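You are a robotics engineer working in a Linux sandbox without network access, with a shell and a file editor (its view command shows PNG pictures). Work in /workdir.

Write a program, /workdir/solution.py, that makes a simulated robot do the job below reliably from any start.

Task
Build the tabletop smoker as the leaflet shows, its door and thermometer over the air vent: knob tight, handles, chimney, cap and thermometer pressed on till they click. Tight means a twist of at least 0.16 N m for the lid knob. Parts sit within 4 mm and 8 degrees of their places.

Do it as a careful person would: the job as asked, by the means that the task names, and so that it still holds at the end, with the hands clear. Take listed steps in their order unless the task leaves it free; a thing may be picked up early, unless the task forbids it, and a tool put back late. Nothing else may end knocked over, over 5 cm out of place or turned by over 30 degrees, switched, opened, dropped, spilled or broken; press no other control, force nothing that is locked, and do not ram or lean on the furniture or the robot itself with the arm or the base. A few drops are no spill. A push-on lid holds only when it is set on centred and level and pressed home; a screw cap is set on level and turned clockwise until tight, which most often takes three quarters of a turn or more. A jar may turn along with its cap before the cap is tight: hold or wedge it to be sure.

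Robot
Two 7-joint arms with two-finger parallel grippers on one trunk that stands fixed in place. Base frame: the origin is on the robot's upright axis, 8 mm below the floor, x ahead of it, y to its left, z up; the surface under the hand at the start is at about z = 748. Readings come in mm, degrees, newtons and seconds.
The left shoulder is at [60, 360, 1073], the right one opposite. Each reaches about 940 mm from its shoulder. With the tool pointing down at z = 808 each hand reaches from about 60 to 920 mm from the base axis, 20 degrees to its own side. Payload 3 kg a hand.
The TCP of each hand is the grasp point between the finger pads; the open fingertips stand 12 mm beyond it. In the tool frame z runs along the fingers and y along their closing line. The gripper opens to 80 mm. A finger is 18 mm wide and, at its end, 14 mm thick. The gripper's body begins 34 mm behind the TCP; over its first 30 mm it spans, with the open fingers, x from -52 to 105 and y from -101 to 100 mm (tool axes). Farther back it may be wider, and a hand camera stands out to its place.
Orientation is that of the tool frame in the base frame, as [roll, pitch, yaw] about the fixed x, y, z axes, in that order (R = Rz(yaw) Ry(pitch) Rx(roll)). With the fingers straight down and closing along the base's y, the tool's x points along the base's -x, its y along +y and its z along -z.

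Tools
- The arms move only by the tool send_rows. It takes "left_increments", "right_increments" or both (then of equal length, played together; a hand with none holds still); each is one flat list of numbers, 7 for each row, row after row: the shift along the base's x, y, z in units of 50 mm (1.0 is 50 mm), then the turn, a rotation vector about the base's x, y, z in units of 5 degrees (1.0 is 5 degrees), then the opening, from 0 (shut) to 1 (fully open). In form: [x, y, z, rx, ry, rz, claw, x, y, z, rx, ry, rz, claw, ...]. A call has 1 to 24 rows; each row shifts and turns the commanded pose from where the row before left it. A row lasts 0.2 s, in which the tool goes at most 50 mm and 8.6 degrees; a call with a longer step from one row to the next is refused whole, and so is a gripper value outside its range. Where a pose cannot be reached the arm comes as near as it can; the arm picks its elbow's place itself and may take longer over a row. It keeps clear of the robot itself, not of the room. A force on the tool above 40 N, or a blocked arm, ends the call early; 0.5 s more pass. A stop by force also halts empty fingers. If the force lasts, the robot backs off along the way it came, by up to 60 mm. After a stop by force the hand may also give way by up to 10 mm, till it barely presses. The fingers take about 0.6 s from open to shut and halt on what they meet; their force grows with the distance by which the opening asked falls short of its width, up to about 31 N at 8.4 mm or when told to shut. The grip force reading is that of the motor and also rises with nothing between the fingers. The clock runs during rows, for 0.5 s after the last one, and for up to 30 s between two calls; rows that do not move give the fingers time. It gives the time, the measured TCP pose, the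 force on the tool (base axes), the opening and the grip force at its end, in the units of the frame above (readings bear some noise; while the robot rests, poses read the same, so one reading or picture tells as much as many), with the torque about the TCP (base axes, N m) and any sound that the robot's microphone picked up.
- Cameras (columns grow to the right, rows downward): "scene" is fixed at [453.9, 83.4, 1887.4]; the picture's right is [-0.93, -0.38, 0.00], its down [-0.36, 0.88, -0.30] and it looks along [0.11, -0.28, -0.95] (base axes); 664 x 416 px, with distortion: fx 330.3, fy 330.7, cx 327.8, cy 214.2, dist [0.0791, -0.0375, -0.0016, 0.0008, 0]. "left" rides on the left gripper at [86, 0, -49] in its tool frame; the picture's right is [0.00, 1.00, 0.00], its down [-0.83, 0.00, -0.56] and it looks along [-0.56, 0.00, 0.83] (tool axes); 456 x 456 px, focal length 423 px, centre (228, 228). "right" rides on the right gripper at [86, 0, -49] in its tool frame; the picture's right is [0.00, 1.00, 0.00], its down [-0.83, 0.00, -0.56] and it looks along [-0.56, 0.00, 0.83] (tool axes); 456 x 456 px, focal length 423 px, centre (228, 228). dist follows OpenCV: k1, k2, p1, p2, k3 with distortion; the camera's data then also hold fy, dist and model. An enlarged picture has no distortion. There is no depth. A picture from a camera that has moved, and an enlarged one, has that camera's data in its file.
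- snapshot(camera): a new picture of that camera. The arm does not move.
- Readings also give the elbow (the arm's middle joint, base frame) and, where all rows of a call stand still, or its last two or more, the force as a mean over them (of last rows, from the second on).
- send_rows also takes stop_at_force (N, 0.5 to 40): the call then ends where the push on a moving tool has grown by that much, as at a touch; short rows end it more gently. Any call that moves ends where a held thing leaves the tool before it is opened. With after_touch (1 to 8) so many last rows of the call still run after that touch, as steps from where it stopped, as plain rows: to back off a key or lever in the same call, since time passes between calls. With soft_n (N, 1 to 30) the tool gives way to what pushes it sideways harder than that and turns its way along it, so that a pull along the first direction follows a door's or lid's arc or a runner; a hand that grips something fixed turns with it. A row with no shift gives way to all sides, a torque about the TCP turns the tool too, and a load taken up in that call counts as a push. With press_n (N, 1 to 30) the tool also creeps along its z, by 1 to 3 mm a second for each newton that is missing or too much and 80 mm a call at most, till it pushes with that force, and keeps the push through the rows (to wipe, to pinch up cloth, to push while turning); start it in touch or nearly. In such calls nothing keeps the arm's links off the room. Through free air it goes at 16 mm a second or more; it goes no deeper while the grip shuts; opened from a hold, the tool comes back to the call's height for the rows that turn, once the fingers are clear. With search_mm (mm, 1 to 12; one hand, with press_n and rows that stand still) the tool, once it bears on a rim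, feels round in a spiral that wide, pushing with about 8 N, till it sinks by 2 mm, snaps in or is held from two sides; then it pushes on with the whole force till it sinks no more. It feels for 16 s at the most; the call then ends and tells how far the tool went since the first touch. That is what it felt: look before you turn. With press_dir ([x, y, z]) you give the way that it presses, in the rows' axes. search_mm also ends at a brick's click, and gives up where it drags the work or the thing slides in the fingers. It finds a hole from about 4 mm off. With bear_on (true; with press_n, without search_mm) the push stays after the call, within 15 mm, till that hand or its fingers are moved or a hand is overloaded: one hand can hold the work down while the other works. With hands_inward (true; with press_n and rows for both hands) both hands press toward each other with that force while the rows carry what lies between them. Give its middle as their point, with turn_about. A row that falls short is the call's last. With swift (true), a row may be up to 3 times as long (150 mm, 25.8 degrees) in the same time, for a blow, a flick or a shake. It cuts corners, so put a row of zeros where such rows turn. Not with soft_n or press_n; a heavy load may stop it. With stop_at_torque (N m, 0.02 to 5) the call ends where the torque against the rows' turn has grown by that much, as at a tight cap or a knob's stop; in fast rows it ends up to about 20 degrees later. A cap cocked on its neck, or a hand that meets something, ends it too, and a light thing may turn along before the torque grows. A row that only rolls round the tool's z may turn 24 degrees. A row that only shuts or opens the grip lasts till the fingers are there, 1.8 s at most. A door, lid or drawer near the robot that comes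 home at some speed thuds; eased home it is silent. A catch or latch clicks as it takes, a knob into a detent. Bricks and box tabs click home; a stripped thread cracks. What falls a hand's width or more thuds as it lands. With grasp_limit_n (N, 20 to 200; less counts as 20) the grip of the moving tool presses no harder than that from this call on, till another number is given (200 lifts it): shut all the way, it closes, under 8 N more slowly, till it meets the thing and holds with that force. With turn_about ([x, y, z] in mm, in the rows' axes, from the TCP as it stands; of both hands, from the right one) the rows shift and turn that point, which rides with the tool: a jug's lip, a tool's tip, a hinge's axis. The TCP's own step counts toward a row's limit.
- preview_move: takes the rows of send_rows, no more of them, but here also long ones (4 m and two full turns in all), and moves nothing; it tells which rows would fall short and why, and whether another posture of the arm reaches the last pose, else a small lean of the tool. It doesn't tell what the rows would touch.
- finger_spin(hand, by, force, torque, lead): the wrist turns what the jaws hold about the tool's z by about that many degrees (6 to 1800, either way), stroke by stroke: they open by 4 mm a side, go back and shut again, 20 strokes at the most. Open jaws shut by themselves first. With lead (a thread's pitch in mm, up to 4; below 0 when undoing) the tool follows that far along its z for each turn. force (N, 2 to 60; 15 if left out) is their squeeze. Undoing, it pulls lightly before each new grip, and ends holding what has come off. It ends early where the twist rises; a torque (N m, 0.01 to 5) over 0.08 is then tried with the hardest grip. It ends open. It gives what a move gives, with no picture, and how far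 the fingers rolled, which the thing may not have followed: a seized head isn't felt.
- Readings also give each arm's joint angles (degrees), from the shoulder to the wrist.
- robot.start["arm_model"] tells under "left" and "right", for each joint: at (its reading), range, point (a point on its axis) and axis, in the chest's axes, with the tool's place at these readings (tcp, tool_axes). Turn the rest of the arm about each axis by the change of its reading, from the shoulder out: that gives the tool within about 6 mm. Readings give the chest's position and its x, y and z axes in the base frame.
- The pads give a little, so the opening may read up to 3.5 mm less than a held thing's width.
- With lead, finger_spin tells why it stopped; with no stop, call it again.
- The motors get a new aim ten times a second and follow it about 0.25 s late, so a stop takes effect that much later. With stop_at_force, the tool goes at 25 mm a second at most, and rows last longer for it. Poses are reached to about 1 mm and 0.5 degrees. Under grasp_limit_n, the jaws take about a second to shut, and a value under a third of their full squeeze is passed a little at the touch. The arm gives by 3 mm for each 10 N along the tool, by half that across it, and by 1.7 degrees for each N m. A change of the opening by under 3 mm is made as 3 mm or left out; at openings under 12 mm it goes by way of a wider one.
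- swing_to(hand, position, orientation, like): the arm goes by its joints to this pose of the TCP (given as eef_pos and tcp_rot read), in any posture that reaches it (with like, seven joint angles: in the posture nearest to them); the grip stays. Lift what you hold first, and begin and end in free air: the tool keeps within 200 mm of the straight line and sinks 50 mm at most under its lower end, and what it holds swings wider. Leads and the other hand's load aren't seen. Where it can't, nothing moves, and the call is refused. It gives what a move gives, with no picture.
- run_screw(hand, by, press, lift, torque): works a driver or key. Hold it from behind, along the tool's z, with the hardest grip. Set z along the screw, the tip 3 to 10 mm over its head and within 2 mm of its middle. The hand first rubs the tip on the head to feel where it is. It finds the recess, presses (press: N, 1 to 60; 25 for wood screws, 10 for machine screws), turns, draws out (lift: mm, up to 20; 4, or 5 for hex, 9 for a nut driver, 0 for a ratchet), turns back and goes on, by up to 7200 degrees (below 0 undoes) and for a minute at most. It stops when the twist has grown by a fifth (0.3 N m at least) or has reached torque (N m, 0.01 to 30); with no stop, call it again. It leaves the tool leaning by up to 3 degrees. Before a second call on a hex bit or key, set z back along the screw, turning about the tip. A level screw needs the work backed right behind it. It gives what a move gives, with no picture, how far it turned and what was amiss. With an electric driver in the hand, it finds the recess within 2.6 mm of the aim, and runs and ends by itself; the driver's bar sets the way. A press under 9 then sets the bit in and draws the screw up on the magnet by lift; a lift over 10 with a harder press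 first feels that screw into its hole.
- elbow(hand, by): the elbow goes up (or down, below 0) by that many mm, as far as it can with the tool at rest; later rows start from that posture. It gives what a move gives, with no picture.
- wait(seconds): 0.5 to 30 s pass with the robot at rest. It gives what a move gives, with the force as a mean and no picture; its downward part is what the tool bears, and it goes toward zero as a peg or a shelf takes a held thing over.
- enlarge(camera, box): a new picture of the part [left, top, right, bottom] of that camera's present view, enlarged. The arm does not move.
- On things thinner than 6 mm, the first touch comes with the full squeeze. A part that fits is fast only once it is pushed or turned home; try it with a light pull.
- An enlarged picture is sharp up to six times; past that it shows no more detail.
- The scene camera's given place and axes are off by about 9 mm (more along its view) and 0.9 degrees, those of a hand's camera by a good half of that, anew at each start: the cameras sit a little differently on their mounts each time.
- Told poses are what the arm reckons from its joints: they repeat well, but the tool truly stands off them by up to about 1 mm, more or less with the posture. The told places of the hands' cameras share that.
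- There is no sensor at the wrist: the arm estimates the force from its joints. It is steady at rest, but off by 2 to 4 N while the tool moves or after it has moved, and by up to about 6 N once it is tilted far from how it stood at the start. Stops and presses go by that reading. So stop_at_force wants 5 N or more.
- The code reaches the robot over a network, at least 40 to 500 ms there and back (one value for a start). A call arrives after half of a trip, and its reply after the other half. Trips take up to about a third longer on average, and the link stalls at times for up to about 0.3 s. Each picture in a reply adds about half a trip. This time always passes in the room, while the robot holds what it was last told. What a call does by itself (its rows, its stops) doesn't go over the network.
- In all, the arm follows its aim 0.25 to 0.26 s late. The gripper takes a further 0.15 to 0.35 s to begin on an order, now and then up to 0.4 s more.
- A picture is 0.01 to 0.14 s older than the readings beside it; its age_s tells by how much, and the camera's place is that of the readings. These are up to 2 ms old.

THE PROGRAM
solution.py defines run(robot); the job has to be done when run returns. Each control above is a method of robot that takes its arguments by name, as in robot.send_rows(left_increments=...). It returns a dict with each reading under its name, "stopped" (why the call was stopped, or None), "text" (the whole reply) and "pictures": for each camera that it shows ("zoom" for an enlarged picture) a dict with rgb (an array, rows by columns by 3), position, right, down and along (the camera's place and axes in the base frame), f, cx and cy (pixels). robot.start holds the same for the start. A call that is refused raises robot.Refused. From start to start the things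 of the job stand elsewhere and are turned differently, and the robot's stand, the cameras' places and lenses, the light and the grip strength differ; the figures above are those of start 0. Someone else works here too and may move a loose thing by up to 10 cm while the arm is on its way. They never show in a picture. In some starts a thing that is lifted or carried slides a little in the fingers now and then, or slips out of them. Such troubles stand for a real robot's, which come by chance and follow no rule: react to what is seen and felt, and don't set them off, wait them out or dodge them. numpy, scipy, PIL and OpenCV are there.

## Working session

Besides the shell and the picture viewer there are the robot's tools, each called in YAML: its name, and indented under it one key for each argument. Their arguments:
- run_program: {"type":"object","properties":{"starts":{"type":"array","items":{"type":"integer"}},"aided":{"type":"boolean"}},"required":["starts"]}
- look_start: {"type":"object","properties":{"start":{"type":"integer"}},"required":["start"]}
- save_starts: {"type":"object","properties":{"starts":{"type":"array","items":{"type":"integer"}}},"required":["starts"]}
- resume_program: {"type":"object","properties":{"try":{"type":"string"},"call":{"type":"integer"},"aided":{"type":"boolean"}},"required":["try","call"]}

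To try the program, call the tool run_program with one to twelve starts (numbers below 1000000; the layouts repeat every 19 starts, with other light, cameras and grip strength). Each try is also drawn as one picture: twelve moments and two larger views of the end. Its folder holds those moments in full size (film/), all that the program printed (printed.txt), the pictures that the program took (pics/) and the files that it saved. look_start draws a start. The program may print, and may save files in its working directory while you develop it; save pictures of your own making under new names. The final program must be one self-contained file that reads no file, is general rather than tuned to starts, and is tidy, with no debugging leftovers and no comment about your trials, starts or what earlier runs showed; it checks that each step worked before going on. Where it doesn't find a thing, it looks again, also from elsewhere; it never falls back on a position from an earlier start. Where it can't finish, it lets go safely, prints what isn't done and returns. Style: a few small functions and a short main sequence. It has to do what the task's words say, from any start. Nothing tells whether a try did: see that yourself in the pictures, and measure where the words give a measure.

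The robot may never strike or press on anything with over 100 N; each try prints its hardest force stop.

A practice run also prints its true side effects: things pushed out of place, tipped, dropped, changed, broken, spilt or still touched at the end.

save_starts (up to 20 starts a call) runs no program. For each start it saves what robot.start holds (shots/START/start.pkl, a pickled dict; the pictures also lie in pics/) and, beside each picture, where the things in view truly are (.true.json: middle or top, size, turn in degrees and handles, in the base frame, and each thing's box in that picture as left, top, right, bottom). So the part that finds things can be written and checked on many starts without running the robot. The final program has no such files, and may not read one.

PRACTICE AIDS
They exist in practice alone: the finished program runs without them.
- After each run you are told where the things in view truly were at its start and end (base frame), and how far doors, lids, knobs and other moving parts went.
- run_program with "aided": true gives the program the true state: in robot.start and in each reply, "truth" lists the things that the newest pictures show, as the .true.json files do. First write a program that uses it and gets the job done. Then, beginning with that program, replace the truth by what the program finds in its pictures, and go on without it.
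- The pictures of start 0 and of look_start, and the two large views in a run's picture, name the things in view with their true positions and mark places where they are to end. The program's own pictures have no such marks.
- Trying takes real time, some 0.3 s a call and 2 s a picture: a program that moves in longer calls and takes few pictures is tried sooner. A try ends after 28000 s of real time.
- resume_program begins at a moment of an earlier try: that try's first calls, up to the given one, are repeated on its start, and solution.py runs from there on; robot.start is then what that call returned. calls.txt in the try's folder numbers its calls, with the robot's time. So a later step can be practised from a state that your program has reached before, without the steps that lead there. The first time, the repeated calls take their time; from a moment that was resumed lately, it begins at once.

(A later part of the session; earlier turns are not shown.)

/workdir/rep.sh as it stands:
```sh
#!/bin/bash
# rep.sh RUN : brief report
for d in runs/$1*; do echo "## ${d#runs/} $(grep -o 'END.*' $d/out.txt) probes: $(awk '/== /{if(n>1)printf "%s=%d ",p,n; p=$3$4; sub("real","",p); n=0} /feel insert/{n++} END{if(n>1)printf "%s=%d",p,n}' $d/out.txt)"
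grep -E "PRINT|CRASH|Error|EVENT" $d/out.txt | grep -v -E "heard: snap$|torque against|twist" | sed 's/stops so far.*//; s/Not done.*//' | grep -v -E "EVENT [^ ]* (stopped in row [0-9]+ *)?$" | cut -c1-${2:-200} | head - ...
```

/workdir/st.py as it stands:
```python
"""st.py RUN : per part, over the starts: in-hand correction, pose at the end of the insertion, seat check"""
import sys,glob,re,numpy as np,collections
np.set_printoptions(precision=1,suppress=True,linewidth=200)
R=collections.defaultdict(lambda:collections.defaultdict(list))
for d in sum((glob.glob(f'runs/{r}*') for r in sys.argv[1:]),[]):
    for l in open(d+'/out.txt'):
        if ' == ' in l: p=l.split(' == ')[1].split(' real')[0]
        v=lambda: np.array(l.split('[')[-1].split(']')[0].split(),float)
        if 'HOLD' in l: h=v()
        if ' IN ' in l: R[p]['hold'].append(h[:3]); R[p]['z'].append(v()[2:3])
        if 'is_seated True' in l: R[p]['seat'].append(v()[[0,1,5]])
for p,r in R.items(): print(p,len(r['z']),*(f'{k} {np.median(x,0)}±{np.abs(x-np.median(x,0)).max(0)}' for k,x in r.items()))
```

run_program:
  starts: [2,4,5,6,7,8,9,10,11,12,13,14]
  aided: true

```text
start 2: the program did not end by itself; ended at 105 s after 51 calls; force stops 0; side effects: none; picture: runs/020_start2/film.png
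truly, at the start (base frame, mm): fire bowl middle [739.0, 35.0, 795.0], turned -62.0 degrees; charcoal basket middle [519.0, 130.0, 766.0], turned -83.0 degrees; hickory chunk middle [487.0, -3.0, 763.0], turned -160.0 degrees; smoker barrel middle [679.0, 260.0, 811.0], turned -78.0 degrees; fire door middle [577.0, -250.0, 789.0], turned -78.0 degrees; water pan middle [661.0, -397.0, 777.0], turned -77.0 degrees; cooking grate middle [497.0, 354.0, 758.0], turned -68.0 degrees; smoker lid middle [792.0, -196.0, 780.0], turned -53.0 degrees; side handle middle [898.0, -354.0, 768.0], turned -106.0 degrees; side handle middle [885.0, -402.0, 768.0], turned -106.0 degrees; lid knob middle [949.0, -452.0, 762.0], turned 66.0 degrees; chimney middle [551.0, -120.0, 785.0], turned -78.0 degrees; chimney cap middle [563.0, -176.0, 769.0], turned -78.0 degrees; lid thermometer middle [539.0, -61.0, 781.0], turned -78.0 degrees; parts stand middle [560.0, -164.0, 768.0], turned -78.0 degrees; hopper middle [434.0, 550.0, 782.0], turned -78.0 degrees
truly, at the end (base frame, mm): fire bowl middle [739.0, 35.0, 795.0], turned -62.0 degrees; charcoal basket middle [519.0, 130.0, 766.0], turned -83.0 degrees; hickory chunk middle [487.0, -3.0, 763.0], turned -160.0 degrees; smoker barrel middle [679.0, 260.0, 811.0], turned -78.0 degrees; fire door middle [577.0, -250.0, 789.0], turned -78.0 degrees; water pan middle [661.0, -397.0, 777.0], turned -77.0 degrees; cooking grate middle [497.0, 354.0, 758.0], turned -68.0 degrees; smoker lid middle [792.0, -196.0, 780.0], turned -53.0 degrees; side handle middle [898.0, -354.0, 768.0], turned -106.0 degrees; side handle middle [885.0, -402.0, 768.0], turned -106.0 degrees; lid knob middle [949.0, -452.0, 762.0], turned 66.0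 degrees; chimney middle [551.0, -120.0, 785.0], turned -78.0 degrees; chimney cap middle [563.0, -176.0, 769.0], turned -78.0 degrees; lid thermometer middle [539.0, -61.0, 781.0], turned -78.0 degrees; hopper middle [434.0, 550.0, 782.0], turned -78.0 degrees; parts stand middle [560.0, -164.0, 768.0], turned -78.0 degrees

start 4: the program ran to its end; ended at 1179 s after 736 calls; force stops 0; side effects: none; picture: runs/020_start4/film.png
truly, at the start (base frame, mm): fire bowl middle [753.0, 32.0, 782.0], turned -81.0 degrees; charcoal basket middle [554.0, 167.0, 754.0], turned -86.0 degrees; hickory chunk middle [517.0, 25.0, 751.0], turned 19.0 degrees; smoker barrel middle [724.0, 286.0, 799.0], turned -81.0 degrees; fire door middle [597.0, -219.0, 777.0], turned -81.0 degrees; water pan middle [764.0, -495.0, 765.0], turned 131.0 degrees; cooking grate middle [545.0, 388.0, 746.0], turned -71.0 degrees; smoker lid middle [806.0, -187.0, 768.0], turned -81.0 degrees; side handle middle [870.0, -324.0, 755.0], turned -68.0 degrees; side handle middle [889.0, -370.0, 755.0], turned -68.0 degrees; chimney middle [577.0, -88.0, 773.0], turned -81.0 degrees; chimney cap middle [586.0, -144.0, 757.0], turned -81.0 degrees; lid thermometer middle [568.0, -28.0, 769.0], turned -81.0 degrees; parts stand middle [584.0, -132.0, 756.0], turned -81.0 degrees; skin spout middle [639.0, 594.0, 783.0], turned 88.0 degrees; hopper middle [493.0, 587.0, 770.0], turned -81.0 degrees
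truly, at the end (base frame, mm): fire bowl middle [753.0, 32.0, 782.0], turned -81.0 degrees; smoker barrel middle [744.0, 32.0, 887.0], turned -79.0 degrees; fire door middle [655.0, 14.0, 879.0], turned -79.0 degrees; smoker lid middle [748.0, 32.0, 980.0], turned -83.0 degrees; side handle middle [728.0, 144.0, 929.0], turned -78.0 degrees; side handle middle [771.0, -78.0, 929.0], turned -79.0 degrees; lid knob middle [748.0, 32.0, 1022.0], turned -126.0 degrees; chimney middle [793.0, 38.0, 1031.0], turned -113.0 degrees; chimney cap middle [792.0, 38.0, 1066.0], turned -84.0 degrees; lid thermometer middle [702.0, 27.0, 999.0], turned -70.0 degrees; hopper middle [493.0, 587.0, 770.0], turned -81.0 degrees

start 5: the program did not end by itself; ended at 114 s after 52 calls; force stops 0; side effects: none; picture: runs/020_start5/film.png
truly, at the start (base frame, mm): fire bowl middle [725.0, 119.0, 796.0], turned -67.0 degrees; charcoal basket middle [499.0, 232.0, 767.0], turned -75.0 degrees; hickory chunk middle [494.0, 47.0, 764.0], turned 154.0 degrees; smoker barrel middle [656.0, 361.0, 812.0], turned -75.0 degrees; fire door middle [597.0, -183.0, 790.0], turned -78.0 degrees; water pan middle [715.0, -393.0, 778.0], turned 87.0 degrees; cooking grate middle [469.0, 446.0, 759.0], turned -65.0 degrees; smoker lid middle [783.0, -102.0, 781.0], turned -75.0 degrees; side handle middle [912.0, -258.0, 769.0], turned -81.0 degrees; side handle middle [920.0, -307.0, 769.0], turned -81.0 degrees; lid knob middle [767.0, -229.0, 763.0], turned -50.0 degrees; chimney middle [571.0, -53.0, 786.0], turned -78.0 degrees; chimney cap middle [583.0, -109.0, 770.0], turned -78.0 degrees; lid thermometer middle [559.0, 6.0, 782.0], turned -78.0 degrees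; parts stand middle [580.0, -97.0, 769.0], turned -78.0 degrees
truly, at the end (base frame, mm): fire bowl middle [725.0, 119.0, 796.0], turned -67.0 degrees; charcoal basket middle [499.0, 232.0, 767.0], turned -75.0 degrees; hickory chunk middle [494.0, 47.0, 764.0], turned 154.0 degrees; smoker barrel middle [656.0, 361.0, 812.0], turned -75.0 degrees; fire door middle [597.0, -183.0, 790.0], turned -78.0 degrees; water pan middle [715.0, -393.0, 778.0], turned 87.0 degrees; cooking grate middle [469.0, 446.0, 759.0], turned -65.0 degrees; smoker lid middle [783.0, -102.0, 781.0], turned -75.0 degrees; side handle middle [912.0, -258.0, 769.0], turned -81.0 degrees; side handle middle [920.0, -307.0, 769.0], turned -81.0 degrees; lid knob middle [767.0, -229.0, 763.0], turned -50.0 degrees; chimney middle [571.0, -53.0, 786.0], turned -78.0 degrees; chimney cap middle [583.0, -109.0, 770.0], turned -78.0 degrees; lid thermometer middle [559.0, 6.0, 782.0], turned -78.0 degrees; hopper middle [397.0, 639.0, 783.0], turned -75.0 degrees; skin spout middle [542.0, 659.0, 796.0], turned 93.0 degrees

start 6: the program ran to its end; ended at 1336 s after 736 calls; force stops 0; side effects: none; picture: runs/020_start6/film.png
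truly, at the start (base frame, mm): fire bowl middle [726.0, -34.0, 794.0], turned -62.0 degrees; charcoal basket middle [578.0, 114.0, 765.0], turned -51.0 degrees; hickory chunk middle [509.0, 10.0, 762.0], turned -63.0 degrees; smoker barrel middle [823.0, 218.0, 810.0], turned -66.0 degrees; fire door middle [642.0, -291.0, 788.0], turned -66.0 degrees; water pan middle [743.0, -522.0, 776.0], turned 50.0 degrees; cooking grate middle [512.0, 315.0, 757.0], turned -68.0 degrees; smoker lid middle [798.0, -253.0, 779.0], turned -72.0 degrees; side handle middle [925.0, -408.0, 767.0], turned -91.0 degrees; side handle middle [925.0, -458.0, 767.0], turned -91.0 degrees; lid knob middle [729.0, -346.0, 761.0], turned -46.0 degrees; chimney middle [590.0, -169.0, 784.0], turned -66.0 degrees; chimney cap middle [613.0, -221.0, 768.0], turned -66.0 degrees; lid thermometer middle [567.0, -113.0, 780.0], turned -66.0 degrees; parts stand middle [608.0, -210.0, 767.0], turned -66.0 degrees; skin spout middle [594.0, 525.0, 794.0], turned 91.0 degrees
truly, at the end (base frame, mm): fire bowl middle [727.0, -34.0, 794.0], turned -62.0 degrees; smoker barrel middle [719.0, -39.0, 898.0], turned -61.0 degrees; fire door middle [640.0, -83.0, 890.0], turned -61.0 degrees; smoker lid middle [723.0, -37.0, 991.0], turned -61.0 degrees; side handle middle [670.0, 63.0, 941.0], turned -61.0 degrees; side handle middle [778.0, -135.0, 941.0], turned -61.0 degrees; lid knob middle [723.0, -37.0, 1029.0], turned -17.0 degrees; chimney middle [763.0, -15.0, 1042.0], turned -91.0 degrees; chimney cap middle [763.0, -15.0, 1077.0], turned -91.0 degrees; lid thermometer middle [683.0, -60.0, 1010.0], turned -28.0 degrees; hopper middle [449.0, 511.0, 781.0], turned -78.0 degrees; pulp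 bowl middle [408.0, 676.0, 769.0], turned -78.0 degrees; cone screen middle [568.0, 642.0, 795.0], turned 76.0 degrees

start 7: the program ran to its end; ended at 1442 s after 881 calls; force stops 0; side effects: none; picture: runs/020_start7/film.png
truly, at the start (base frame, mm): fire bowl middle [747.0, -75.0, 800.0], turned -79.0 degrees; charcoal basket middle [551.0, 7.0, 771.0], turned -53.0 degrees; hickory chunk middle [518.0, -89.0, 768.0], turned -139.0 degrees; smoker barrel middle [847.0, 209.0, 816.0], turned -54.0 degrees; fire door middle [598.0, -331.0, 794.0], turned -79.0 degrees; water pan middle [778.0, -607.0, 782.0], turned -48.0 degrees; cooking grate middle [529.0, 274.0, 763.0], turned -69.0 degrees; smoker lid middle [812.0, -300.0, 785.0], turned -67.0 degrees; side handle middle [910.0, -408.0, 772.0], turned -69.0 degrees; side handle middle [927.0, -455.0, 772.0], turned -69.0 degrees; lid knob middle [675.0, -409.0, 767.0], turned 37.0 degrees; chimney middle [575.0, -200.0, 790.0], turned -79.0 degrees; chimney cap middle [586.0, -256.0, 774.0], turned -79.0 degrees; lid thermometer middle [564.0, -141.0, 786.0], turned -79.0 degrees; parts stand middle [583.0, -245.0, 773.0], turned -79.0 degrees
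truly, at the end (base frame, mm): fire bowl middle [748.0, -75.0, 800.0], turned -79.0 degrees; charcoal basket middle [744.0, -75.0, 811.0], turned -38.0 degrees; hickory chunk middle [744.0, -76.0, 811.0], turned -157.0 degrees; smoker barrel middle [738.0, -76.0, 904.0], turned -78.0 degrees; fire door middle [650.0, -94.0, 896.0], turned -79.0 degrees; water pan middle [744.0, -74.0, 909.0], turned -5.0 degrees; smoker lid middle [743.0, -76.0, 997.0], turned -77.0 degrees; side handle middle [721.0, 36.0, 947.0], turned -78.0 degrees; side handle middle [767.0, -185.0, 947.0], turned -77.0 degrees; lid knob middle [743.0, -76.0, 1035.0], turned 71.0 degrees; chimney middle [786.0, -66.0, 1048.0], turned -106.0 degrees; chimney cap middle [786.0, -66.0, 1084.0], turned -107.0 degrees; lid thermometer middle [698.0, -86.0, 1016.0], turned -59.0 degrees; hopper middle [470.0, 472.0, 787.0], turned -79.0 degrees; pulp bowl middle [433.0, 638.0, 775.0], turned -79.0 degrees; cone screen middle [593.0, 600.0, 801.0], turned 74.0 degrees

start 8: the program ran to its end; ended at 2046 s after 1219 calls; force stops 0; side effects: none; picture: runs/020_start8/film.png
truly, at the start (base frame, mm): fire bowl middle [704.0, -257.0, 795.0], turned -111.0 degrees; charcoal basket middle [624.0, -52.0, 766.0], turned -133.0 degrees; hickory chunk middle [508.0, -137.0, 763.0], turned 173.0 degrees; smoker barrel middle [923.0, -143.0, 811.0], turned -116.0 degrees; fire door middle [409.0, -390.0, 789.0], turned -126.0 degrees; water pan middle [360.0, -656.0, 777.0], turned -172.0 degrees; cooking grate middle [723.0, 152.0, 758.0], turned -103.0 degrees; smoker lid middle [600.0, -465.0, 780.0], turned -106.0 degrees; side handle middle [617.0, -668.0, 768.0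], turned -139.0 degrees; side handle middle [579.0, -701.0, 768.0], turned -139.0 degrees; lid knob middle [435.0, -503.0, 762.0], turned -164.0 degrees; chimney middle [488.0, -283.0, 785.0], turned -126.0 degrees; chimney cap middle [454.0, -330.0, 769.0], turned -126.0 degrees; lid thermometer middle [524.0, -235.0, 781.0], turned -126.0 degrees; parts stand middle [461.0, -320.0, 768.0], turned -126.0 degrees
truly, at the end (base frame, mm): fire bowl middle [705.0, -256.0, 795.0], turned -111.0 degrees; charcoal basket middle [702.0, -255.0, 806.0], turned -138.0 degrees; smoker barrel middle [698.0, -253.0, 899.0], turned -110.0 degrees; fire door middle [612.0, -221.0, 891.0], turned -110.0 degrees; smoker lid middle [702.0, -255.0, 992.0], turned -108.0 degrees; side handle middle [742.0, -149.0, 942.0], turned -109.0 degrees; side handle middle [664.0, -361.0, 942.0], turned -111.0 degrees; lid knob middle [702.0, -255.0, 1030.0], turned -136.0 degrees; chimney middle [744.0, -270.0, 1043.0], turned -124.0 degrees; chimney cap middle [744.0, -270.0, 1078.0], turned -126.0 degrees; lid thermometer middle [653.0, -239.0, 1031.0], turned -62.0 degrees

start 9: the program did not end by itself; ended at 86 s after 51 calls; force stops 0; side effects: none; picture: runs/020_start9/film.png
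truly, at the start (base frame, mm): fire bowl middle [699.0, 137.0, 794.0], turned -73.0 degrees; charcoal basket middle [501.0, 248.0, 766.0], turned -79.0 degrees; hickory chunk middle [501.0, 79.0, 763.0], turned 54.0 degrees; smoker barrel middle [807.0, 378.0, 811.0], turned -69.0 degrees; fire door middle [651.0, -146.0, 789.0], turned -54.0 degrees; water pan middle [736.0, -378.0, 777.0], turned 138.0 degrees; cooking grate middle [443.0, 461.0, 758.0], turned -63.0 degrees; smoker lid middle [782.0, -73.0, 780.0], turned -73.0 degrees; side handle middle [876.0, -208.0, 767.0], turned -73.0 degrees; side handle middle [890.0, -256.0, 767.0], turned -73.0 degrees; lid knob middle [816.0, -292.0, 762.0], turned 144.0 degrees; chimney middle [575.0, -37.0, 785.0], turned -54.0 degrees; chimney cap middle [608.0, -84.0, 769.0], turned -54.0 degrees; lid thermometer middle [541.0, 12.0, 781.0], turned -54.0 degrees; hopper middle [363.0, 650.0, 782.0], turned -73.0 degrees
truly, at the end (base frame, mm): fire bowl middle [699.0, 137.0, 794.0], turned -73.0 degrees; charcoal basket middle [501.0, 248.0, 766.0], turned -79.0 degrees; hickory chunk middle [501.0, 79.0, 763.0], turned 54.0 degrees; smoker barrel middle [807.0, 378.0, 811.0], turned -69.0 degrees; fire door middle [651.0, -146.0, 789.0], turned -54.0 degrees; water pan middle [736.0, -378.0, 777.0], turned 138.0 degrees; cooking grate middle [443.0, 461.0, 758.0], turned -63.0 degrees; smoker lid middle [782.0, -73.0, 780.0], turned -73.0 degrees; side handle middle [876.0, -208.0, 767.0], turned -73.0 degrees; side handle middle [890.0, -256.0, 767.0], turned -73.0 degrees; lid knob middle [816.0, -292.0, 762.0], turned 144.0 degrees; chimney middle [575.0, -37.0, 785.0], turned -54.0 degrees; chimney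 cap middle [608.0, -84.0, 769.0], turned -54.0 degrees; lid thermometer middle [541.0, 12.0, 781.0], turned -54.0 degrees; hopper middle [363.0, 650.0, 782.0], turned -73.0 degrees; skin spout middle [507.0, 677.0, 795.0], turned 96.0 degrees

start 10: the program did not end by itself; ended at 98 s after 51 calls; force stops 0; side effects: none; picture: runs/020_start10/film.png
truly, at the start (base frame, mm): fire bowl middle [740.0, 60.0, 797.0], turned -80.0 degrees; charcoal basket middle [598.0, 215.0, 769.0], turned -51.0 degrees; hickory chunk middle [495.0, 119.0, 766.0], turned -12.0 degrees; smoker barrel middle [846.0, 302.0, 814.0], turned -60.0 degrees; fire door middle [595.0, -224.0, 792.0], turned -80.0 degrees; water pan middle [681.0, -417.0, 780.0], turned -116.0 degrees; cooking grate middle [543.0, 410.0, 761.0], turned -72.0 degrees; smoker lid middle [794.0, -159.0, 783.0], turned -80.0 degrees; side handle middle [916.0, -298.0, 770.0], turned -102.0 degrees; side handle middle [906.0, -347.0, 770.0], turned -102.0 degrees; lid knob middle [737.0, -262.0, 765.0], turned -84.0 degrees; chimney middle [573.0, -93.0, 788.0], turned -80.0 degrees; chimney cap middle [583.0, -149.0, 772.0], turned -80.0 degrees; lid thermometer middle [563.0, -34.0, 784.0], turned -80.0 degrees; parts stand middle [581.0, -137.0, 771.0], turned -80.0 degrees; handle rest middle [911.0, -323.0, 758.0], turned -102.0 degrees
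truly, at the end (base frame, mm): fire bowl middle [740.0, 60.0, 797.0], turned -80.0 degrees; charcoal basket middle [598.0, 215.0, 769.0], turned -51.0 degrees; hickory chunk middle [495.0, 119.0, 766.0], turned -12.0 degrees; smoker barrel middle [846.0, 302.0, 814.0], turned -60.0 degrees; fire door middle [595.0, -224.0, 792.0], turned -80.0 degrees; water pan middle [681.0, -417.0, 780.0], turned -116.0 degrees; cooking grate middle [543.0, 410.0, 761.0], turned -72.0 degrees; smoker lid middle [794.0, -159.0, 783.0], turned -80.0 degrees; side handle middle [916.0, -298.0, 770.0], turned -102.0 degrees; side handle middle [906.0, -347.0, 770.0], turned -102.0 degrees; lid knob middle [737.0, -262.0, 765.0], turned -84.0 degrees; chimney middle [573.0, -93.0, 788.0], turned -80.0 degrees; chimney cap middle [583.0, -149.0, 772.0], turned -80.0 degrees; lid thermometer middle [563.0, -34.0, 784.0], turned -80.0 degrees; hopper middle [477.0, 615.0, 785.0], turned -80.0 degrees; parts stand middle [581.0, -137.0, 771.0], turned -80.0 degrees

start 11: the program ran to its end; ended at 1315 s after 750 calls; force stops 1, the hardest at 42 N; side effects: none; picture: runs/020_start11/film.png
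truly, at the start (base frame, mm): fire bowl middle [700.0, -161.0, 790.0], turned -115.0 degrees; charcoal basket middle [673.0, 61.0, 762.0], turned -105.0 degrees; hickory chunk middle [552.0, 78.0, 759.0], turned 171.0 degrees; smoker barrel middle [888.0, 29.0, 807.0], turned -104.0 degrees; fire door middle [420.0, -295.0, 785.0], turned -115.0 degrees; water pan middle [384.0, -529.0, 773.0], turned -151.0 degrees; cooking grate middle [727.0, 251.0, 754.0], turned -105.0 degrees; smoker lid middle [613.0, -375.0, 776.0], turned -111.0 degrees; side handle middle [621.0, -558.0, 763.0], turned -99.0 degrees; side handle middle [614.0, -607.0, 763.0], turned -99.0 degrees; lid knob middle [326.0, -391.0, 758.0], turned 36.0 degrees; chimney middle [477.0, -176.0, 781.0], turned -115.0 degrees; chimney cap middle [453.0, -228.0, 765.0], turned -115.0 degrees; lid thermometer middle [504.0, -122.0, 777.0], turned -115.0 degrees; parts stand middle [458.0, -217.0, 764.0], turned -115.0 degrees; handle rest middle [617.0, -583.0, 751.0], turned -99.0 degrees
truly, at the end (base frame, mm): fire bowl middle [701.0, -160.0, 790.0], turned -115.0 degrees; smoker barrel middle [694.0, -157.0, 895.0], turned -112.0 degrees; fire door middle [610.0, -122.0, 887.0], turned -113.0 degrees; smoker lid middle [700.0, -158.0, 988.0], turned -108.0 degrees; side handle middle [741.0, -54.0, 937.0], turned -112.0 degrees; side handle middle [657.0, -264.0, 937.0], turned -110.0 degrees; lid knob middle [700.0, -158.0, 1026.0], turned 132.0 degrees; chimney middle [743.0, -172.0, 1039.0], turned -112.0 degrees; chimney cap middle [743.0, -172.0, 1073.0], turned -126.0 degrees; lid thermometer middle [657.0, -144.0, 1007.0], turned -114.0 degrees

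start 12: the program did not end by itself; ended at 93 s after 51 calls; force stops 0; side effects: none; picture: runs/020_start12/film.png
truly, at the start (base frame, mm): fire bowl middle [729.0, 30.0, 785.0], turned -72.0 degrees; charcoal basket middle [513.0, 140.0, 756.0], turned -72.0 degrees; hickory chunk middle [482.0, 18.0, 753.0], turned 86.0 degrees; smoker barrel middle [663.0, 277.0, 801.0], turned -72.0 degrees; fire door middle [610.0, -241.0, 779.0], turned -72.0 degrees; water pan middle [693.0, -387.0, 767.0], turned 50.0 degrees; cooking grate middle [472.0, 352.0, 748.0], turned -62.0 degrees; smoker lid middle [813.0, -179.0, 770.0], turned -72.0 degrees; side handle middle [899.0, -338.0, 758.0], turned -62.0 degrees; side handle middle [922.0, -383.0, 758.0], turned -62.0 degrees; lid knob middle [830.0, -456.0, 752.0], turned -177.0 degrees; chimney middle [572.0, -114.0, 775.0], turned -72.0 degrees; chimney cap middle [589.0, -168.0, 759.0], turned -72.0 degrees; lid thermometer middle [555.0, -56.0, 771.0], turned -72.0 degrees; parts stand middle [586.0, -157.0, 758.0], turned -72.0 degrees; hopper middle [391.0, 542.0, 772.0], turned -72.0 degrees
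truly, at the end (base frame, mm): fire bowl middle [729.0, 30.0, 785.0], turned -72.0 degrees; charcoal basket middle [513.0, 140.0, 756.0], turned -72.0 degrees; hickory chunk middle [482.0, 18.0, 753.0], turned 86.0 degrees; smoker barrel middle [663.0, 277.0, 801.0], turned -72.0 degrees; fire door middle [610.0, -241.0, 779.0], turned -72.0 degrees; water pan middle [693.0, -387.0, 767.0], turned 50.0 degrees; cooking grate middle [472.0, 352.0, 748.0], turned -62.0 degrees; smoker lid middle [813.0, -179.0, 770.0], turned -72.0 degrees; side handle middle [899.0, -338.0, 758.0], turned -62.0 degrees; side handle middle [922.0, -383.0, 758.0], turned -62.0 degrees; lid knob middle [830.0, -456.0, 752.0], turned -177.0 degrees; chimney middle [572.0, -114.0, 775.0], turned -72.0 degrees; chimney cap middle [589.0, -168.0, 759.0], turned -72.0 degrees; lid thermometer middle [555.0, -56.0, 771.0], turned -72.0 degrees; hopper middle [391.0, 542.0, 772.0], turned -72.0 degrees; parts stand middle [586.0, -157.0, 758.0], turned -72.0 degrees

start 13: the program ran to its end; ended at 1308 s after 717 calls; force stops 0; side effects: none; picture: runs/020_start13/film.png
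truly, at the start (base frame, mm): fire bowl middle [682.0, -268.0, 788.0], turned -90.0 degrees; charcoal basket middle [634.0, -89.0, 759.0], turned -81.0 degrees; hickory chunk middle [509.0, -93.0, 756.0], turned -107.0 degrees; smoker barrel middle [865.0, -109.0, 804.0], turned -101.0 degrees; fire door middle [379.0, -416.0, 782.0], turned -121.0 degrees; water pan middle [359.0, -692.0, 770.0], turned -103.0 degrees; cooking grate middle [668.0, 134.0, 751.0], turned -103.0 degrees; smoker lid middle [578.0, -492.0, 773.0], turned -113.0 degrees; side handle middle [548.0, -634.0, 761.0], turned -83.0 degrees; side handle middle [554.0, -684.0, 761.0], turned -83.0 degrees; lid knob middle [570.0, -755.0, 755.0], turned 70.0 degrees; chimney middle [449.0, -303.0, 778.0], turned -121.0 degrees; chimney cap middle [419.0, -352.0, 762.0], turned -121.0 degrees; lid thermometer middle [480.0, -252.0, 774.0], turned -121.0 degrees; parts stand middle [426.0, -342.0, 761.0], turned -121.0 degrees; handle rest middle [551.0, -659.0, 748.0], turned -83.0 degrees
truly, at the end (base frame, mm): fire bowl middle [683.0, -268.0, 788.0], turned -90.0 degrees; smoker barrel middle [676.0, -268.0, 892.0], turned -90.0 degrees; fire door middle [585.0, -267.0, 884.0], turned 89.0 degrees; smoker lid middle [681.0, -268.0, 985.0], turned -89.0 degrees; side handle middle [681.0, -155.0, 935.0], turned -91.0 degrees; side handle middle [682.0, -381.0, 935.0], turned -91.0 degrees; lid knob middle [681.0, -268.0, 1023.0], turned 142.0 degrees; chimney middle [726.0, -268.0, 1036.0], turned -134.0 degrees; chimney cap middle [726.0, -268.0, 1072.0], turned -120.0 degrees; lid thermometer middle [635.0, -269.0, 1004.0], turned -78.0 degrees

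start 14: the program ran to its end; ended at 1337 s after 729 calls; force stops 0; side effects: none; picture: runs/020_start14/film.png
truly, at the start (base frame, mm): fire bowl middle [682.0, -287.0, 792.0], turned -118.0 degrees; charcoal basket middle [688.0, -65.0, 763.0], turned -129.0 degrees; hickory chunk middle [553.0, -140.0, 760.0], turned -91.0 degrees; smoker barrel middle [899.0, -136.0, 808.0], turned -94.0 degrees; fire door middle [406.0, -392.0, 786.0], turned -118.0 degrees; water pan middle [381.0, -555.0, 774.0], turned -104.0 degrees; cooking grate middle [732.0, 122.0, 755.0], turned -108.0 degrees; smoker lid middle [589.0, -493.0, 777.0], turned -113.0 degrees; side handle middle [580.0, -693.0, 765.0], turned -117.0 degrees; side handle middle [557.0, -738.0, 765.0], turned -117.0 degrees; lid knob middle [466.0, -701.0, 759.0], turned 28.0 degrees; chimney middle [470.0, -276.0, 782.0], turned -118.0 degrees; chimney cap middle [443.0, -326.0, 766.0], turned -118.0 degrees; lid thermometer middle [498.0, -223.0, 778.0], turned -118.0 degrees; parts stand middle [448.0, -316.0, 765.0], turned -118.0 degrees; handle rest middle [569.0, -716.0, 752.0], turned -117.0 degrees
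truly, at the end (base frame, mm): fire bowl middle [683.0, -287.0, 792.0], turned -118.0 degrees; charcoal basket middle [680.0, -286.0, 803.0], turned -140.0 degrees; smoker barrel middle [676.0, -284.0, 896.0], turned -117.0 degrees; fire door middle [380.0, -381.0, 759.0], turned -118.0 degrees; water pan middle [681.0, -286.0, 901.0], turned -72.0 degrees; smoker lid middle [679.0, -286.0, 989.0], turned -117.0 degrees; side handle middle [733.0, -186.0, 939.0], turned -118.0 degrees; lid knob middle [679.0, -286.0, 1028.0], turned 76.0 degrees; chimney middle [719.0, -306.0, 1041.0], turned -134.0 degrees; chimney cap middle [719.0, -306.0, 1075.0], turned -105.0 degrees; lid thermometer middle [638.0, -265.0, 1009.0], turned -105.0 degrees
```

```bash
cd /workdir; ./rep.sh 020 230 14 2>&1 | head -c 9000; for s in 2 5; do ls runs/020_start$s; tail -3 runs/020_start$s/calls.txt | cut -c1-200; cat runs/020_start$s/printed.txt | head -c 500; done; free -m
```

```text
grep: runs/020_start10/out.txt: No such file or directory
awk: fatal: cannot open file `runs/020_start10/out.txt' for reading: No such file or directory
## 020_start10  probes: 
grep: runs/020_start10/out.txt: No such file or directory
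## 020_start11 END real 2730 cpu 289 probes: barrel=2 chimney=3 
536|319 EVENT push_home/press_till_click/stay heard: snap stopped in row 3 (right hand): the force on the tool passed its limit at 42 N (the readings are from after the stop)
573|333 PRINT pan: the pan is not where it was expected
1092|586 EVENT install/tighten/turn_knob stopped in row 12 (right hand): the torque grew by the amount asked
1310|749 PRINT The smoker is built.
grep: runs/020_start12/out.txt: No such file or directory
awk: fatal: cannot open file `runs/020_start12/out.txt' for reading: No such file or directory
## 020_start12  probes: 
grep: runs/020_start12/out.txt: No such file or directory
## 020_start13 END real 2743 cpu 271 probes: 
709|419 PRINT knob: the knob is not where it was expected
1101|582 EVENT install/tighten/turn_knob stopped in row 13 (right hand): the torque grew by the amount asked
1223|663 EVENT bring/press_till_click/stay heard: pop
1227|665 EVENT bring/let_go/stay heard: pop
1303|716 PRINT The smoker is built.
## 020_start14 END real 2588 cpu 303 probes: 
370|215 PRINT door: something is in the way of the left hand
400|234 PRINT door: the fingers did not close on the door
419|244 PRINT door: the door is not where it was expected
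452|260 PRINT door: the door is not where it was expected
462|269 PRINT SKIP door the door could not be fitted
1129|593 EVENT install/tighten/turn_knob stopped in row 17 (right hand): the torque grew by the amount asked
1141|602 EVENT install/tighten/turn_knob stopped in row 3 (right hand): the torque grew by the amount asked
1332|728 PRINT The smoker is built.
grep: runs/020_start2/out.txt: No such file or directory
awk: fatal: cannot open file `runs/020_start2/out.txt' for reading: No such file or directory
## 020_start2  probes: 
grep: runs/020_start2/out.txt: No such file or directory
## 020_start4 END real 2135 cpu 281 probes: cap=7 
725|426 PRINT knob: the knob is not where it was expected
897|527 EVENT install/tighten/turn_knob stopped in row 11 (left hand): the torque grew by the amount asked
1035|624 EVENT insert/feel/follow heard: pop stopped in row 7 
1036|625 EVENT insert/feel/follow heard: snap stopped in row 4 
1172|734 PRINT The smoker is built.
## 020_start5  probes: 
## 020_start6 END real 2539 cpu 273 probes: 
1020|547 EVENT install/tighten/turn_knob stopped in row 16 (left hand): the torque grew by the amount asked
1029|553 EVENT install/tighten/turn_knob stopped in row 4 (left hand): the torque grew by the amount asked
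1216|669 EVENT travel/move/follow stopped in row 4 (right hand): the held thing left the tool
1250|687 PRINT thermometer: the right hand was stopped: stopped in row 4 (right hand): the held thing left the tool; the commanded pose is now the measured one
1328|734 PRINT The smoker is built.
## 020_start7 END real 2818 cpu 267 probes: lefthandle=14 cap=5 
576|372 PRINT left handle: the left handle does not go into its seat
1189|700 EVENT install/tighten/turn_knob stopped in row 12 (right hand): the torque grew by the amount asked
1352|825 EVENT insert/feel/follow heard: pop
1436|880 PRINT The smoker is built.
## 020_start8 END real 4026 cpu 304 probes: barrel=34 door=3 thermometer=3
407|250 PRINT barrel: something is in the way of the right hand
615|414 PRINT barrel: the barrel does not go into its seat
829|582 PRINT barrel: the barrel does not go into its seat
1505|948 EVENT install/tighten/turn_knob stopped in row 15 (right hand): the torque grew by the amount asked
1671|1000 EVENT install/tighten/turn_knob stopped in row 13 (right hand): the torque grew by the amount asked
1689|1010 EVENT install/tighten/turn_knob stopped in row 4 (right hand): the torque grew by the amount asked
1822|1092 EVENT insert/feel/follow heard: pop stopped in row 5 
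1828|1095 EVENT bring/press_till_click/stay heard: snap, snap
1830|1096 EVENT bring/let_go/stay heard: pop
1966|1181 PRINT thermometer: the thermometer did not click
1990|1192 PRINT thermometer: the thermometer did not click
2016|1206 PRINT thermometer: the thermometer did not click
2041|1218 PRINT thermometer: the thermometer did not click
2041|1218 PRINT SKIP thermometer the thermometer could not be fitted
grep: runs/020_start9/out.txt: No such file or directory
awk: fatal: cannot open file `runs/020_start9/out.txt' for reading: No such file or directory
## 020_start9  probes: 
grep: runs/020_start9/out.txt: No such file or directory
calls.txt
film
film.png
pics
printed.txt
solution.py
49 102.7 s send_rows
50 104.0 s wait
51 104.3 s snapshot
calls.txt
film
film.png
out.txt
pics
printed.txt
solution.py
50 112.0 s send_rows
51 113.5 s wait
52 114.0 s snapshot
               total        used        free      shared  buff/cache   available
Mem:            3984         352        3591          13         265        3632
Swap:              0           0           0
```

```bash
cd /workdir; for s in 6 13 4; do echo "#### $s"; sed -n '/== chimney/,/== thermo/p' runs/020_start$s/out.txt | grep -E "==|HOLD| IN |press_till|feel insert|heard|is_seated T|choose" | grep -v EVENT | sed "s/{'stop_at_force': 6}//; s/Tz [-0-9.]* //" | cut -c1-150; done | head -c 9000
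```

```text
#### 6
1038|559 == chimney real 2158 cpu 247
1038|559   choose_grasp right grip 0 tilt 12 j3 0.2
1087|585   line_up HOLD chimney [ 0.  0. -0. -0.  0.  0.]
1094|593   line_up HOLD chimney [ 0.  0.  0. -0.  0.  0.]
1100|598   feel insert off [-0.  -0.2  2.3]
1100|598   insert IN chimney [-0.3 -0.1  0.2  0.   0.2  0.2]
1102|599    . bring/press_till_click/stay r {'press_n': 12} [ 763.9  -14.  1064.9] F [-3.3 -1.3 11.5] w 28.0
1104|600    . bring/press_till_click/stay r {'press_n': 18} [ 763.8  -13.9 1064.8] F [-3.9 -1.8 16.8] w 28.0
1107|601    . bring/press_till_click/stay r {'press_n': 24} [ 763.4  -13.9 1063.6] F [-6.9 -2.9 24. ] w 28.0 heard: snap
1114|607   is_seated True [-1.8 -0.5  0.4 -0.  -0.1  0. ]
1114|607 == cap real 2252 cpu 251
1114|607   choose_grasp right grip 0 tilt 12 j3 18.4
1154|629   line_up HOLD cap [-0. -0.  0. -0. -0.  0.]
1161|638   line_up HOLD cap [ 0. -0.  0. -0.  0.  0.]
1166|642   feel insert off [0.5 0.3 1.8]
1166|642   insert IN cap [ 0.6 -0.  -0.2 -0.1 -0.1  0.2]
1169|643    . bring/press_till_click/stay r {'press_n': 12} [ 762.4  -13.9 1084.1] F [-0.7  0.2 11. ] w 36.4
1171|644    . bring/press_till_click/stay r {'press_n': 18} [ 762.8  -13.7 1083. ] F [-1.5 -0.8 17.7] w 36.4 heard: snap
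1178|650   is_seated True [ 1.5 -0.  -1.1 -0.   0.1  0. ]
1178|650 == thermometer real 2336 cpu 254
#### 13
1108|588 == chimney real 2360 cpu 259
1108|588   choose_grasp right grip 0 tilt 0 j3 18.3
1141|605   line_up HOLD chimney [ 0. -0.  0.  0. -0. -0.]
1149|614   line_up HOLD chimney [-0. -0.  0.  0. -0. -0.]
1153|616   feel insert off [-0.4  0.2  3.5]
1153|616   insert IN chimney [-0.2  0.1  1.5 -0.1 -0.2 -0.2]
1155|617    . bring/press_till_click/stay r {'press_n': 12} [ 728.  -268.9 1059.4] F [-2.2 -2.  11.6] w 27.0
1157|618    . bring/press_till_click/stay r {'press_n': 18} [ 728.  -268.9 1059.3] F [-3.4 -2.5 18.1] w 27.0
1160|619    . bring/press_till_click/stay r {'press_n': 24} [ 727.7 -268.8 1058.3] F [-7.9 -2.  23.6] w 27.0 heard: snap
1168|625   is_seated True [-0.2 -0.3  0.5 -0.1 -0.  -0.2]
1168|625 == cap real 2485 cpu 263
1168|625   choose_grasp right grip 0 tilt 0 j3 17.8
1206|647   line_up HOLD cap [-0.5 -2.7  4.8  4.5 -0.8  0.3]
1214|656   line_up HOLD cap [-0.5 -2.7  4.8  4.5 -0.8  0.3]
1221|662   feel insert off [-0.6 -0.1  6.4]
1221|662   insert IN cap [-0.6 -0.1  4.5 -0.2 -0.   0. ]
1223|663    . bring/press_till_click/stay r {'press_n': 12} [ 730.1 -266.1 1077.2] F [-0.2 -0.8 12.7] w 36.6 heard: pop
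1226|664    . bring/press_till_click/stay r {'press_n': 18} [ 729.6 -266.5 1076.8] F [-2.9 -1.8 17.7] w 36.6 heard: snap
1227|665    . bring/let_go/stay r {'press_n': 2} [ 729.7 -266.4 1077.5] F [ 0.4 -0.2  1.4] w 36.6 heard: pop
1229|666    . let_go/jaws/stay r {} [ 729.7 -266.5 1077.6] F [ 0.6 -0.3  0.3] w 49.6 heard: snap
1233|670   is_seated True [ 0.8  0.8 -1.  -0.   0.   0. ]
1233|670 == thermometer real 2595 cpu 267
#### 4
904|533 == chimney real 1679 cpu 266
904|533   choose_grasp left grip 0 tilt 18 j3 23.5
945|554   line_up HOLD chimney [-2.1  0.7  0.2  0.7  2.6 -0. ]
952|563   line_up HOLD chimney [-2.1  0.7  0.2  0.7  2.6 -0. ]
959|569   feel insert off [-0.5  0.5  3.9]
959|569   insert IN chimney [-0.2  0.6  2.   0.  -0.2  0.3]
961|570    . bring/press_till_click/stay l {'press_n': 12} [ 792.7   37.8 1054.3] F [-3.   2.9 12.3] w 27.0
964|571    . bring/press_till_click/stay l {'press_n': 18} [ 792.6   37.8 1053.9] F [-3.6  3.3 17.6] w 27.0
966|572    . bring/press_till_click/stay l {'press_n': 24} [ 793.    37.4 1048.6] F [-2.9  1.4 22.9] w 27.2 heard: snap
973|578   is_seated True [-0.2 -0.8  0.1  0.  -0.  -0.3]
973|578 == cap real 1792 cpu 270
973|578   choose_grasp left grip 0 tilt 18 j3 36.4
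1012|600   line_up HOLD cap [ 0.2 -0.6  0.5 -1.1 -0.5  0. ]
1020|609   line_up HOLD cap [ 0.2 -0.6  0.5 -1.1 -0.5  0. ]
1026|614   feel insert off [ 0.  -1.   8.5]
1029|619   line_up HOLD cap [ 0.2 -0.6  0.5 -1.1 -0.5  0. ]
1035|624    . insert/feel/follow l  [ 793.2   38.5 1078.8] F [-0.5  1.5 -1.5] w 36.6 heard: pop stopped in row 7 
1036|625    . insert/feel/follow l  [ 792.9   38.5 1077.8] F [ 0.3  1.2 -1.6] w 36.6 heard: snap stopped in row 4 
1036|625   feel insert off [-0.1 -0.4  7.4]
1040|630   line_up HOLD cap [ 0.2 -0.6  0.5 -1.1 -0.5  0. ]
1047|636   feel insert off [-0.5  0.  10.3]
1052|642   line_up HOLD cap [ 0.2 -0.6  0.5 -1.1 -0.5  0. ]
1058|648   feel insert off [-0.4  0.7 10.5]
1063|654   line_up HOLD cap [ 0.2 -0.6  0.5 -1.1 -0.5  0. ]
1070|660   feel insert off [ 0.2  0.5 10.8]
1074|666   line_up HOLD cap [ 0.2 -0.6  0.5 -1.1 -0.5  0. ]
1081|672   feel insert off [-0.6 -0.1 11. ]
1086|678   line_up HOLD cap [ 0.2 -0.6  0.5 -1.1 -0.5  0. ]
1091|683   feel insert off [ 0.3 -0.3  2.4]
1091|683   insert IN cap [ 1.  -1.6  0.4 -0.2 -0.4  0.1]
1097|688   is_seated True [ 0.9 -1.9 -0.6  0.   0.   0. ]
1097|688 == thermometer real 1999 cpu 275
```

```bash
cd /workdir && rm -r runs/020_start{2,5,9,10,12}; python3 st.py 020; grep -h "heard" runs/020*/out.txt | grep -v EVENT | grep -o "heard: [a-z, ]*" | sort | uniq -c
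```

```text
basket 7 hold [0.  1.3 1.1]±[0.8 2.8 2.8] z [0.6]±[1.4] seat [ 0.  -0.3  0.6]±[0.6 2.  3.1]
chunk 7 hold [0.  1.1 0.5]±[0.5 3.  1.3] z [1.1]±[0.7] seat [ 0.  -0.1  0. ]±[1.  2.3 0. ]
barrel 7 hold [-1.5 -0.3 -1.3]±[4.6 3.9 2.2] z [0.]±[0.9] seat [0.3 0.8 0.4]±[1.1 1.8 1.9]
door 6 hold [0.  0.1 0.1]±[3.9 0.9 0.7] z [0.5]±[0.8] seat [ 0.4 -0.3 -0.1]±[1.3 1.6 1.8]
left handle 7 hold [0. 0. 0.]±[1.5 0.3 2.1] z [2.1]±[0.7] seat [0.1 0.5 0.3]±[1.  1.4 2. ]
right handle 7 hold [0.7 0.2 1.4]±[5.9 0.7 1.9] z [2.]±[1.] seat [-0.1 -0.2 -0.1]±[1.1 0.6 1.9]
pan 7 hold [0. 0. 0.]±[2.3 1.7 7.5] z [0.3]±[1.7] seat [-0.1  0.2  0. ]±[1.3 0.3 0.1]
grate 7 hold [0. 0. 0.]±[0.5 0.9 1.4] z [0.9]±[0.8] seat [0.  0.2 0.1]±[1.9 2.9 0.4]
lid 7 hold [ 0.  -0.2 -0.1]±[0.3 1.1 5.7] z [0.8]±[0.6] seat [0.  0.8 0.1]±[0.9 1.3 2.2]
knob 7 hold [0.2 0.  0. ]±[0.2 0.5 0.6] z [3.7]±[0.9] seat [0.1 0.  0.6]±[2.5 1.9 2.7]
chimney 7 hold [0. 0. 0.]±[2.1 0.7 0.5] z [1.5]±[1.3] seat [-0.5 -0.8 -0.3]±[1.3 2.2 1.3]
cap 7 hold [0.  0.  0.5]±[0.5 2.7 4.7] z [0.5]±[4.3] seat [0.8 0.7 0. ]±[2.4 2.6 0. ]
thermometer 7 hold [ 1.7  1.8 -0.1]±[2.6 2.7 2.3] z [20.8]±[6.7] seat [0.2 0.  0. ]±[0.8 1.5 1.4]
      4 heard: pop
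      2 heard: pop stopped in row 
     33 heard: snap
      2 heard: snap stopped in row 
      1 heard: snap, snap
```

```bash
cd /workdir && cat > seg.sh <<'E'
#!/bin/bash
# seg.sh RUN_start PART [regex] [maxbytes]
awk -v p="== $2" '/ == /{on=index($0,p)>0} on' runs/$1/out.txt | grep -E "${3:-.}" | grep -v EVENT | sed "s/{'stop_at_force': 6}//; s/Tz [-0-9.]* //; s/  */ /g; s/-0\. /0 /g; s/\. / /g; s/\[ /[/g" | cut -c1-170 | head -c ${4:-4000}
E
chmod +x seg.sh; ./seg.sh 020_start8 barrel "fit#|HOLD|feel insert|choose|PRINT|take w" 3800; echo; echo ....;  ./seg.sh 020_start8 barrel "fit#|HOLD|feel insert|choose|PRINT|take w| IN " 38000 | tail -16
```

```text
250|129 choose_grasp right grip 8 tilt 24 j3 0.1
257|132 fit#22 locate BOWL [28] [-0.5 -0.1 -0.1 0 0.1 0 ] at [699.6 -255.3 744.5 -20.5] score [0.34]
257|132 fit#23 locate BOWL [28] [-0.5 -0.2 0 0 0 0 ] at [699.5 -255.3 744.5 -20.5] score [0.33]
263|135 fit#24 locate BARREL [29] [0.3 0.4 -0.9 -0.1 0.1 -0.2] at [926.9 -145 743.5 -25.7] score [0.4]
268|138 fit#25 locate BARREL [29, 30] [-0.1 -0.1 -0.2 -0.1 0 0.2] at [926.7 -145.1 743.4 -25.5] score [0.41, 0.41]
279|145 take w 4.6
285|148 fit#26 line_up BARREL [31] [0.5 -0.1 0 -0.1 -0.1 -0.1] at [700.4 -255.2 856 -20.5] score [0.04]
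285|148 fit#27 line_up BARREL [31] [0.4 -0.2 0.2 0.1 -1 0.4] at [687.6 -275.1 865.4 -20.8] score [0.21]
285|148 fit#28 line_up BOWL [28, 31] [-0.2 0.3 0.2 0 0.1 0.1] at [699.4 -254.9 744.7 -20.4] score [0.3, 0.0]
285|148 line_up HOLD barrel [-4.6 -22.9 9.1 -7.9 1.7 -0.2]
294|157 fit#29 line_up BARREL [32] [-0.1 -0.1 0 0.2 -0.5 -0.4] at [700.7 -254.8 853.8 -20.3] score [0.2]
294|157 fit#30 line_up BARREL [32] [1.2 0 2 -0.1 -1 0.5] at [704.5 -244.2 848.9 -20.1] score [0.25]
294|157 fit#31 line_up BOWL [28, 32] [-0.4 -0.2 0.4 0 0.1 -0.6] at [699 -254.9 745.1 -21 ] score [0.36, 0.0]
294|157 line_up HOLD barrel [-3.4 -22.3 9.7 -7.5 1.2 -0.3]
302|163 feel insert off [-0.3 -0.2 19.3]
307|169 fit#32 line_up BARREL [33] [-0.1 -0.1 0 0 -0.1 -0.2] at [700.4 -255.1 853.9 -20.9] score [0.2]
307|169 fit#33 line_up BARREL [33] [1.1 0.1 1.8 -0.4 -0.5 0.6] at [704.2 -244.8 849.2 -20.6] score [0.25]
307|169 fit#34 line_up BOWL [28, 33] [-0.2 0 0.2 0 0 0.4] at [698.8 -254.8 745.3 -20.6] score [0.35, 0.0]
307|169 line_up HOLD barrel [-3.4 -22.3 9.7 -7.5 1.2 -0.3]
315|175 feel insert off [0.5 -0.2 20.2]
318|179 fit#35 line_up BARREL [34] [0.5 0 0 0.1 -0.1 -0.6] at [700.3 -254.8 853.5 -20.2] score [0.2]
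318|179 fit#36 line_up BARREL [34] [0.6 0.1 1.2 -0.5 -0.3 0.2] at [703.8 -244.8 848.8 -19.9] score [0.24]
318|179 fit#37 line_up BOWL [28, 34] [-0.1 0 0.1 0 0 0 ] at [698.8 -254.8 745.5 -20.6] score [0.36, 0.0]
318|179 line_up HOLD barrel [-2.2 -22.4 10.2 -7.5 0.5 -0.3]
326|185 feel insert off [-0.4 0.8 20.3]
332|191 fit#38 line_up BARREL [35] [-0.3 0 0 -0.3 -0.1 0.3] at [699 -254.1 853.5 -20.6] score [0.2]
332|191 fit#39 line_up BARREL [35] [-0.1 0.1 -0.3 0.1 -0.4 -0.1] at [696.9 -259.2 855.9 -20.9] score [0.19]
332|191 fit#40 line_up BOWL [28, 35] [-0.1 0 0.1 0 0 0 ] at [698.7 -254.8 745.6 -20.6] score [0.36, 0.0]
332|191 line_up HOLD barrel [-2.2 -22.4 10.2 -7.5 0.5 -0.3]
339|197 feel insert off [0.2 -1 19.5]
344|203 fit#41 line_up BARREL [36] [-0.4 0 0 -0.3 0.4 0.4] at [698.1 -255.3 853.8 -20.6] score [0.2]
344|203 fit#42 line_up BARREL [36] [0.2 0.2 0.5 0 -1.2 0.1] at [696.6 -258.7 855.5 -20.8] score [0.19]
344|203 fit#43 line_up BOWL [28, 36] [-0.1 0 0.1 0 0 0 ] at [698.7 -254.8 745.7 -20.6] score [0.37, 0.0]
344|203 line_up HOLD barrel [-3.1 -22.5 10.1 -7.8 1 0 ]
352|209 feel insert off [-1 1.2 20.3]
358|215 fit#44 line_up BARREL [37] [0.1 0.1 0 -0.1 0.4 0.3] at [698.6 -255.5 853.5 -20.3] score [0.21]
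358|215 fit#45 line_up BARREL [37] [0.4 0.1 1.1 -0.1 -0.1 0.4] at [699.2 -253.5 852.2 -20.3] score [0.21]
358|215 fit#46 line_up BOWL [28, 37] [0 0 0 0 0 -0.] at [698.7 -254.8 745.7 -20.7] score [0.36, 0.0]
358|215 line_up HOLD barrel [-3.8 -23.2 9.7 -8.2 1.4 0.1]
366|221 feel insert off [0.1 0 17.9]
371|227 fit#47 line_up BARREL [38] [0.1 0.2 0 -0.3 0.3 0.5] at [698.2 -254.1 852.9 -20.2] score [0.21]
371|227 fit#48 line_up BARREL [38] [0.3 0.2 0.6 -0.1 -1.1 0.1] at [696.3 -259 855.2 -20.4] score [0.2]
371|227 fit#49 line_up BOWL [28, 38] [0 0 0.1 0 0 0 ] at [698.6 -254.7 745.8 -20.6] score [0.37, 0.0]
371|227 line_up HOLD barrel [-5.1 -23.4 8.9 -8.4 1.9 0.2]
379|233 feel insert off [-1.7 0.7 19.5]
384|239 fit#50 line_up BARREL [39] [0 -0.2 0 0.1 0.1 0.3] at [698.1 -254.8 8
....
836|585 fit#146 locate BOWL [74] [0.1 0 -0.2 0 0 0 ] at [699.7 -254.7 745.2 -21.2] score [0.34]
841|588 fit#147 locate BARREL [75] [-0.6 0 0 0 0 -1.5] at [935.7 -132.3 743.3 -26.9] score [0.4]
846|591 fit#148 locate BARREL [75, 76] [-0.1 -0.2 0.2 0 0.1 0.1] at [935.5 -132.4 743.6 -26.8] score [0.41, 0.43]
859|600 take w 4.9
865|603 fit#149 line_up BARREL [77] [0.2 0 0 0.7 -0.6 0.7] at [699.4 -254.3 856.5 -22.3] score [0.06]
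865|603 fit#150 line_up BARREL [77] [-0.6 0.1 -0.4 -0.1 -0.9 0.2] at [684.6 -280.4 869.5 -21.4] score [0.19]
865|603 fit#151 line_up BOWL [74, 77] [0 -0.1 0 0 0 0 ] at [699.6 -254.8 745.2 -21.3] score [0.28, 0.0]
865|603 line_up HOLD barrel [-5.6 -29.5 11.7 -10.9 2.1 0.1]
874|611 fit#152 line_up BARREL [78] [-0.1 0 0 0.5 -0.1 -0.6] at [702 -258 854 -21.9] score [0.11]
874|611 fit#153 line_up BARREL [78] [1.9 -0.1 2.8 0.2 -1.7 0.5] at [716.4 -230.6 845.8 -21.5] score [0.24]
874|611 fit#154 line_up BOWL [74, 78] [0 0.2 0 0 0 0.4] at [699.7 -254.7 745.2 -20.9] score [0.32, 0.0]
874|611 line_up HOLD barrel [-1.5 -1.3 -0.8 -0.2 0.7 -0.1]
882|616 feel insert off [0.2 -0.4 1 ]
882|616 insert IN barrel [1 -0.7 -0.5 -0.3 -0.3 0.2]
889|621 fit#155 locate BARREL [79] [0.4 0.1 -1 -0.1 -0.1 0.3] at [700.7 -254.8 832.2 -20.6] score [0.4]
889|621 fit#156 locate BOWL [79] [-0.3 0.2 -0.2 0 0 -0.3] at [699.5 -255.4 745 -21.2] score [0.33]
```

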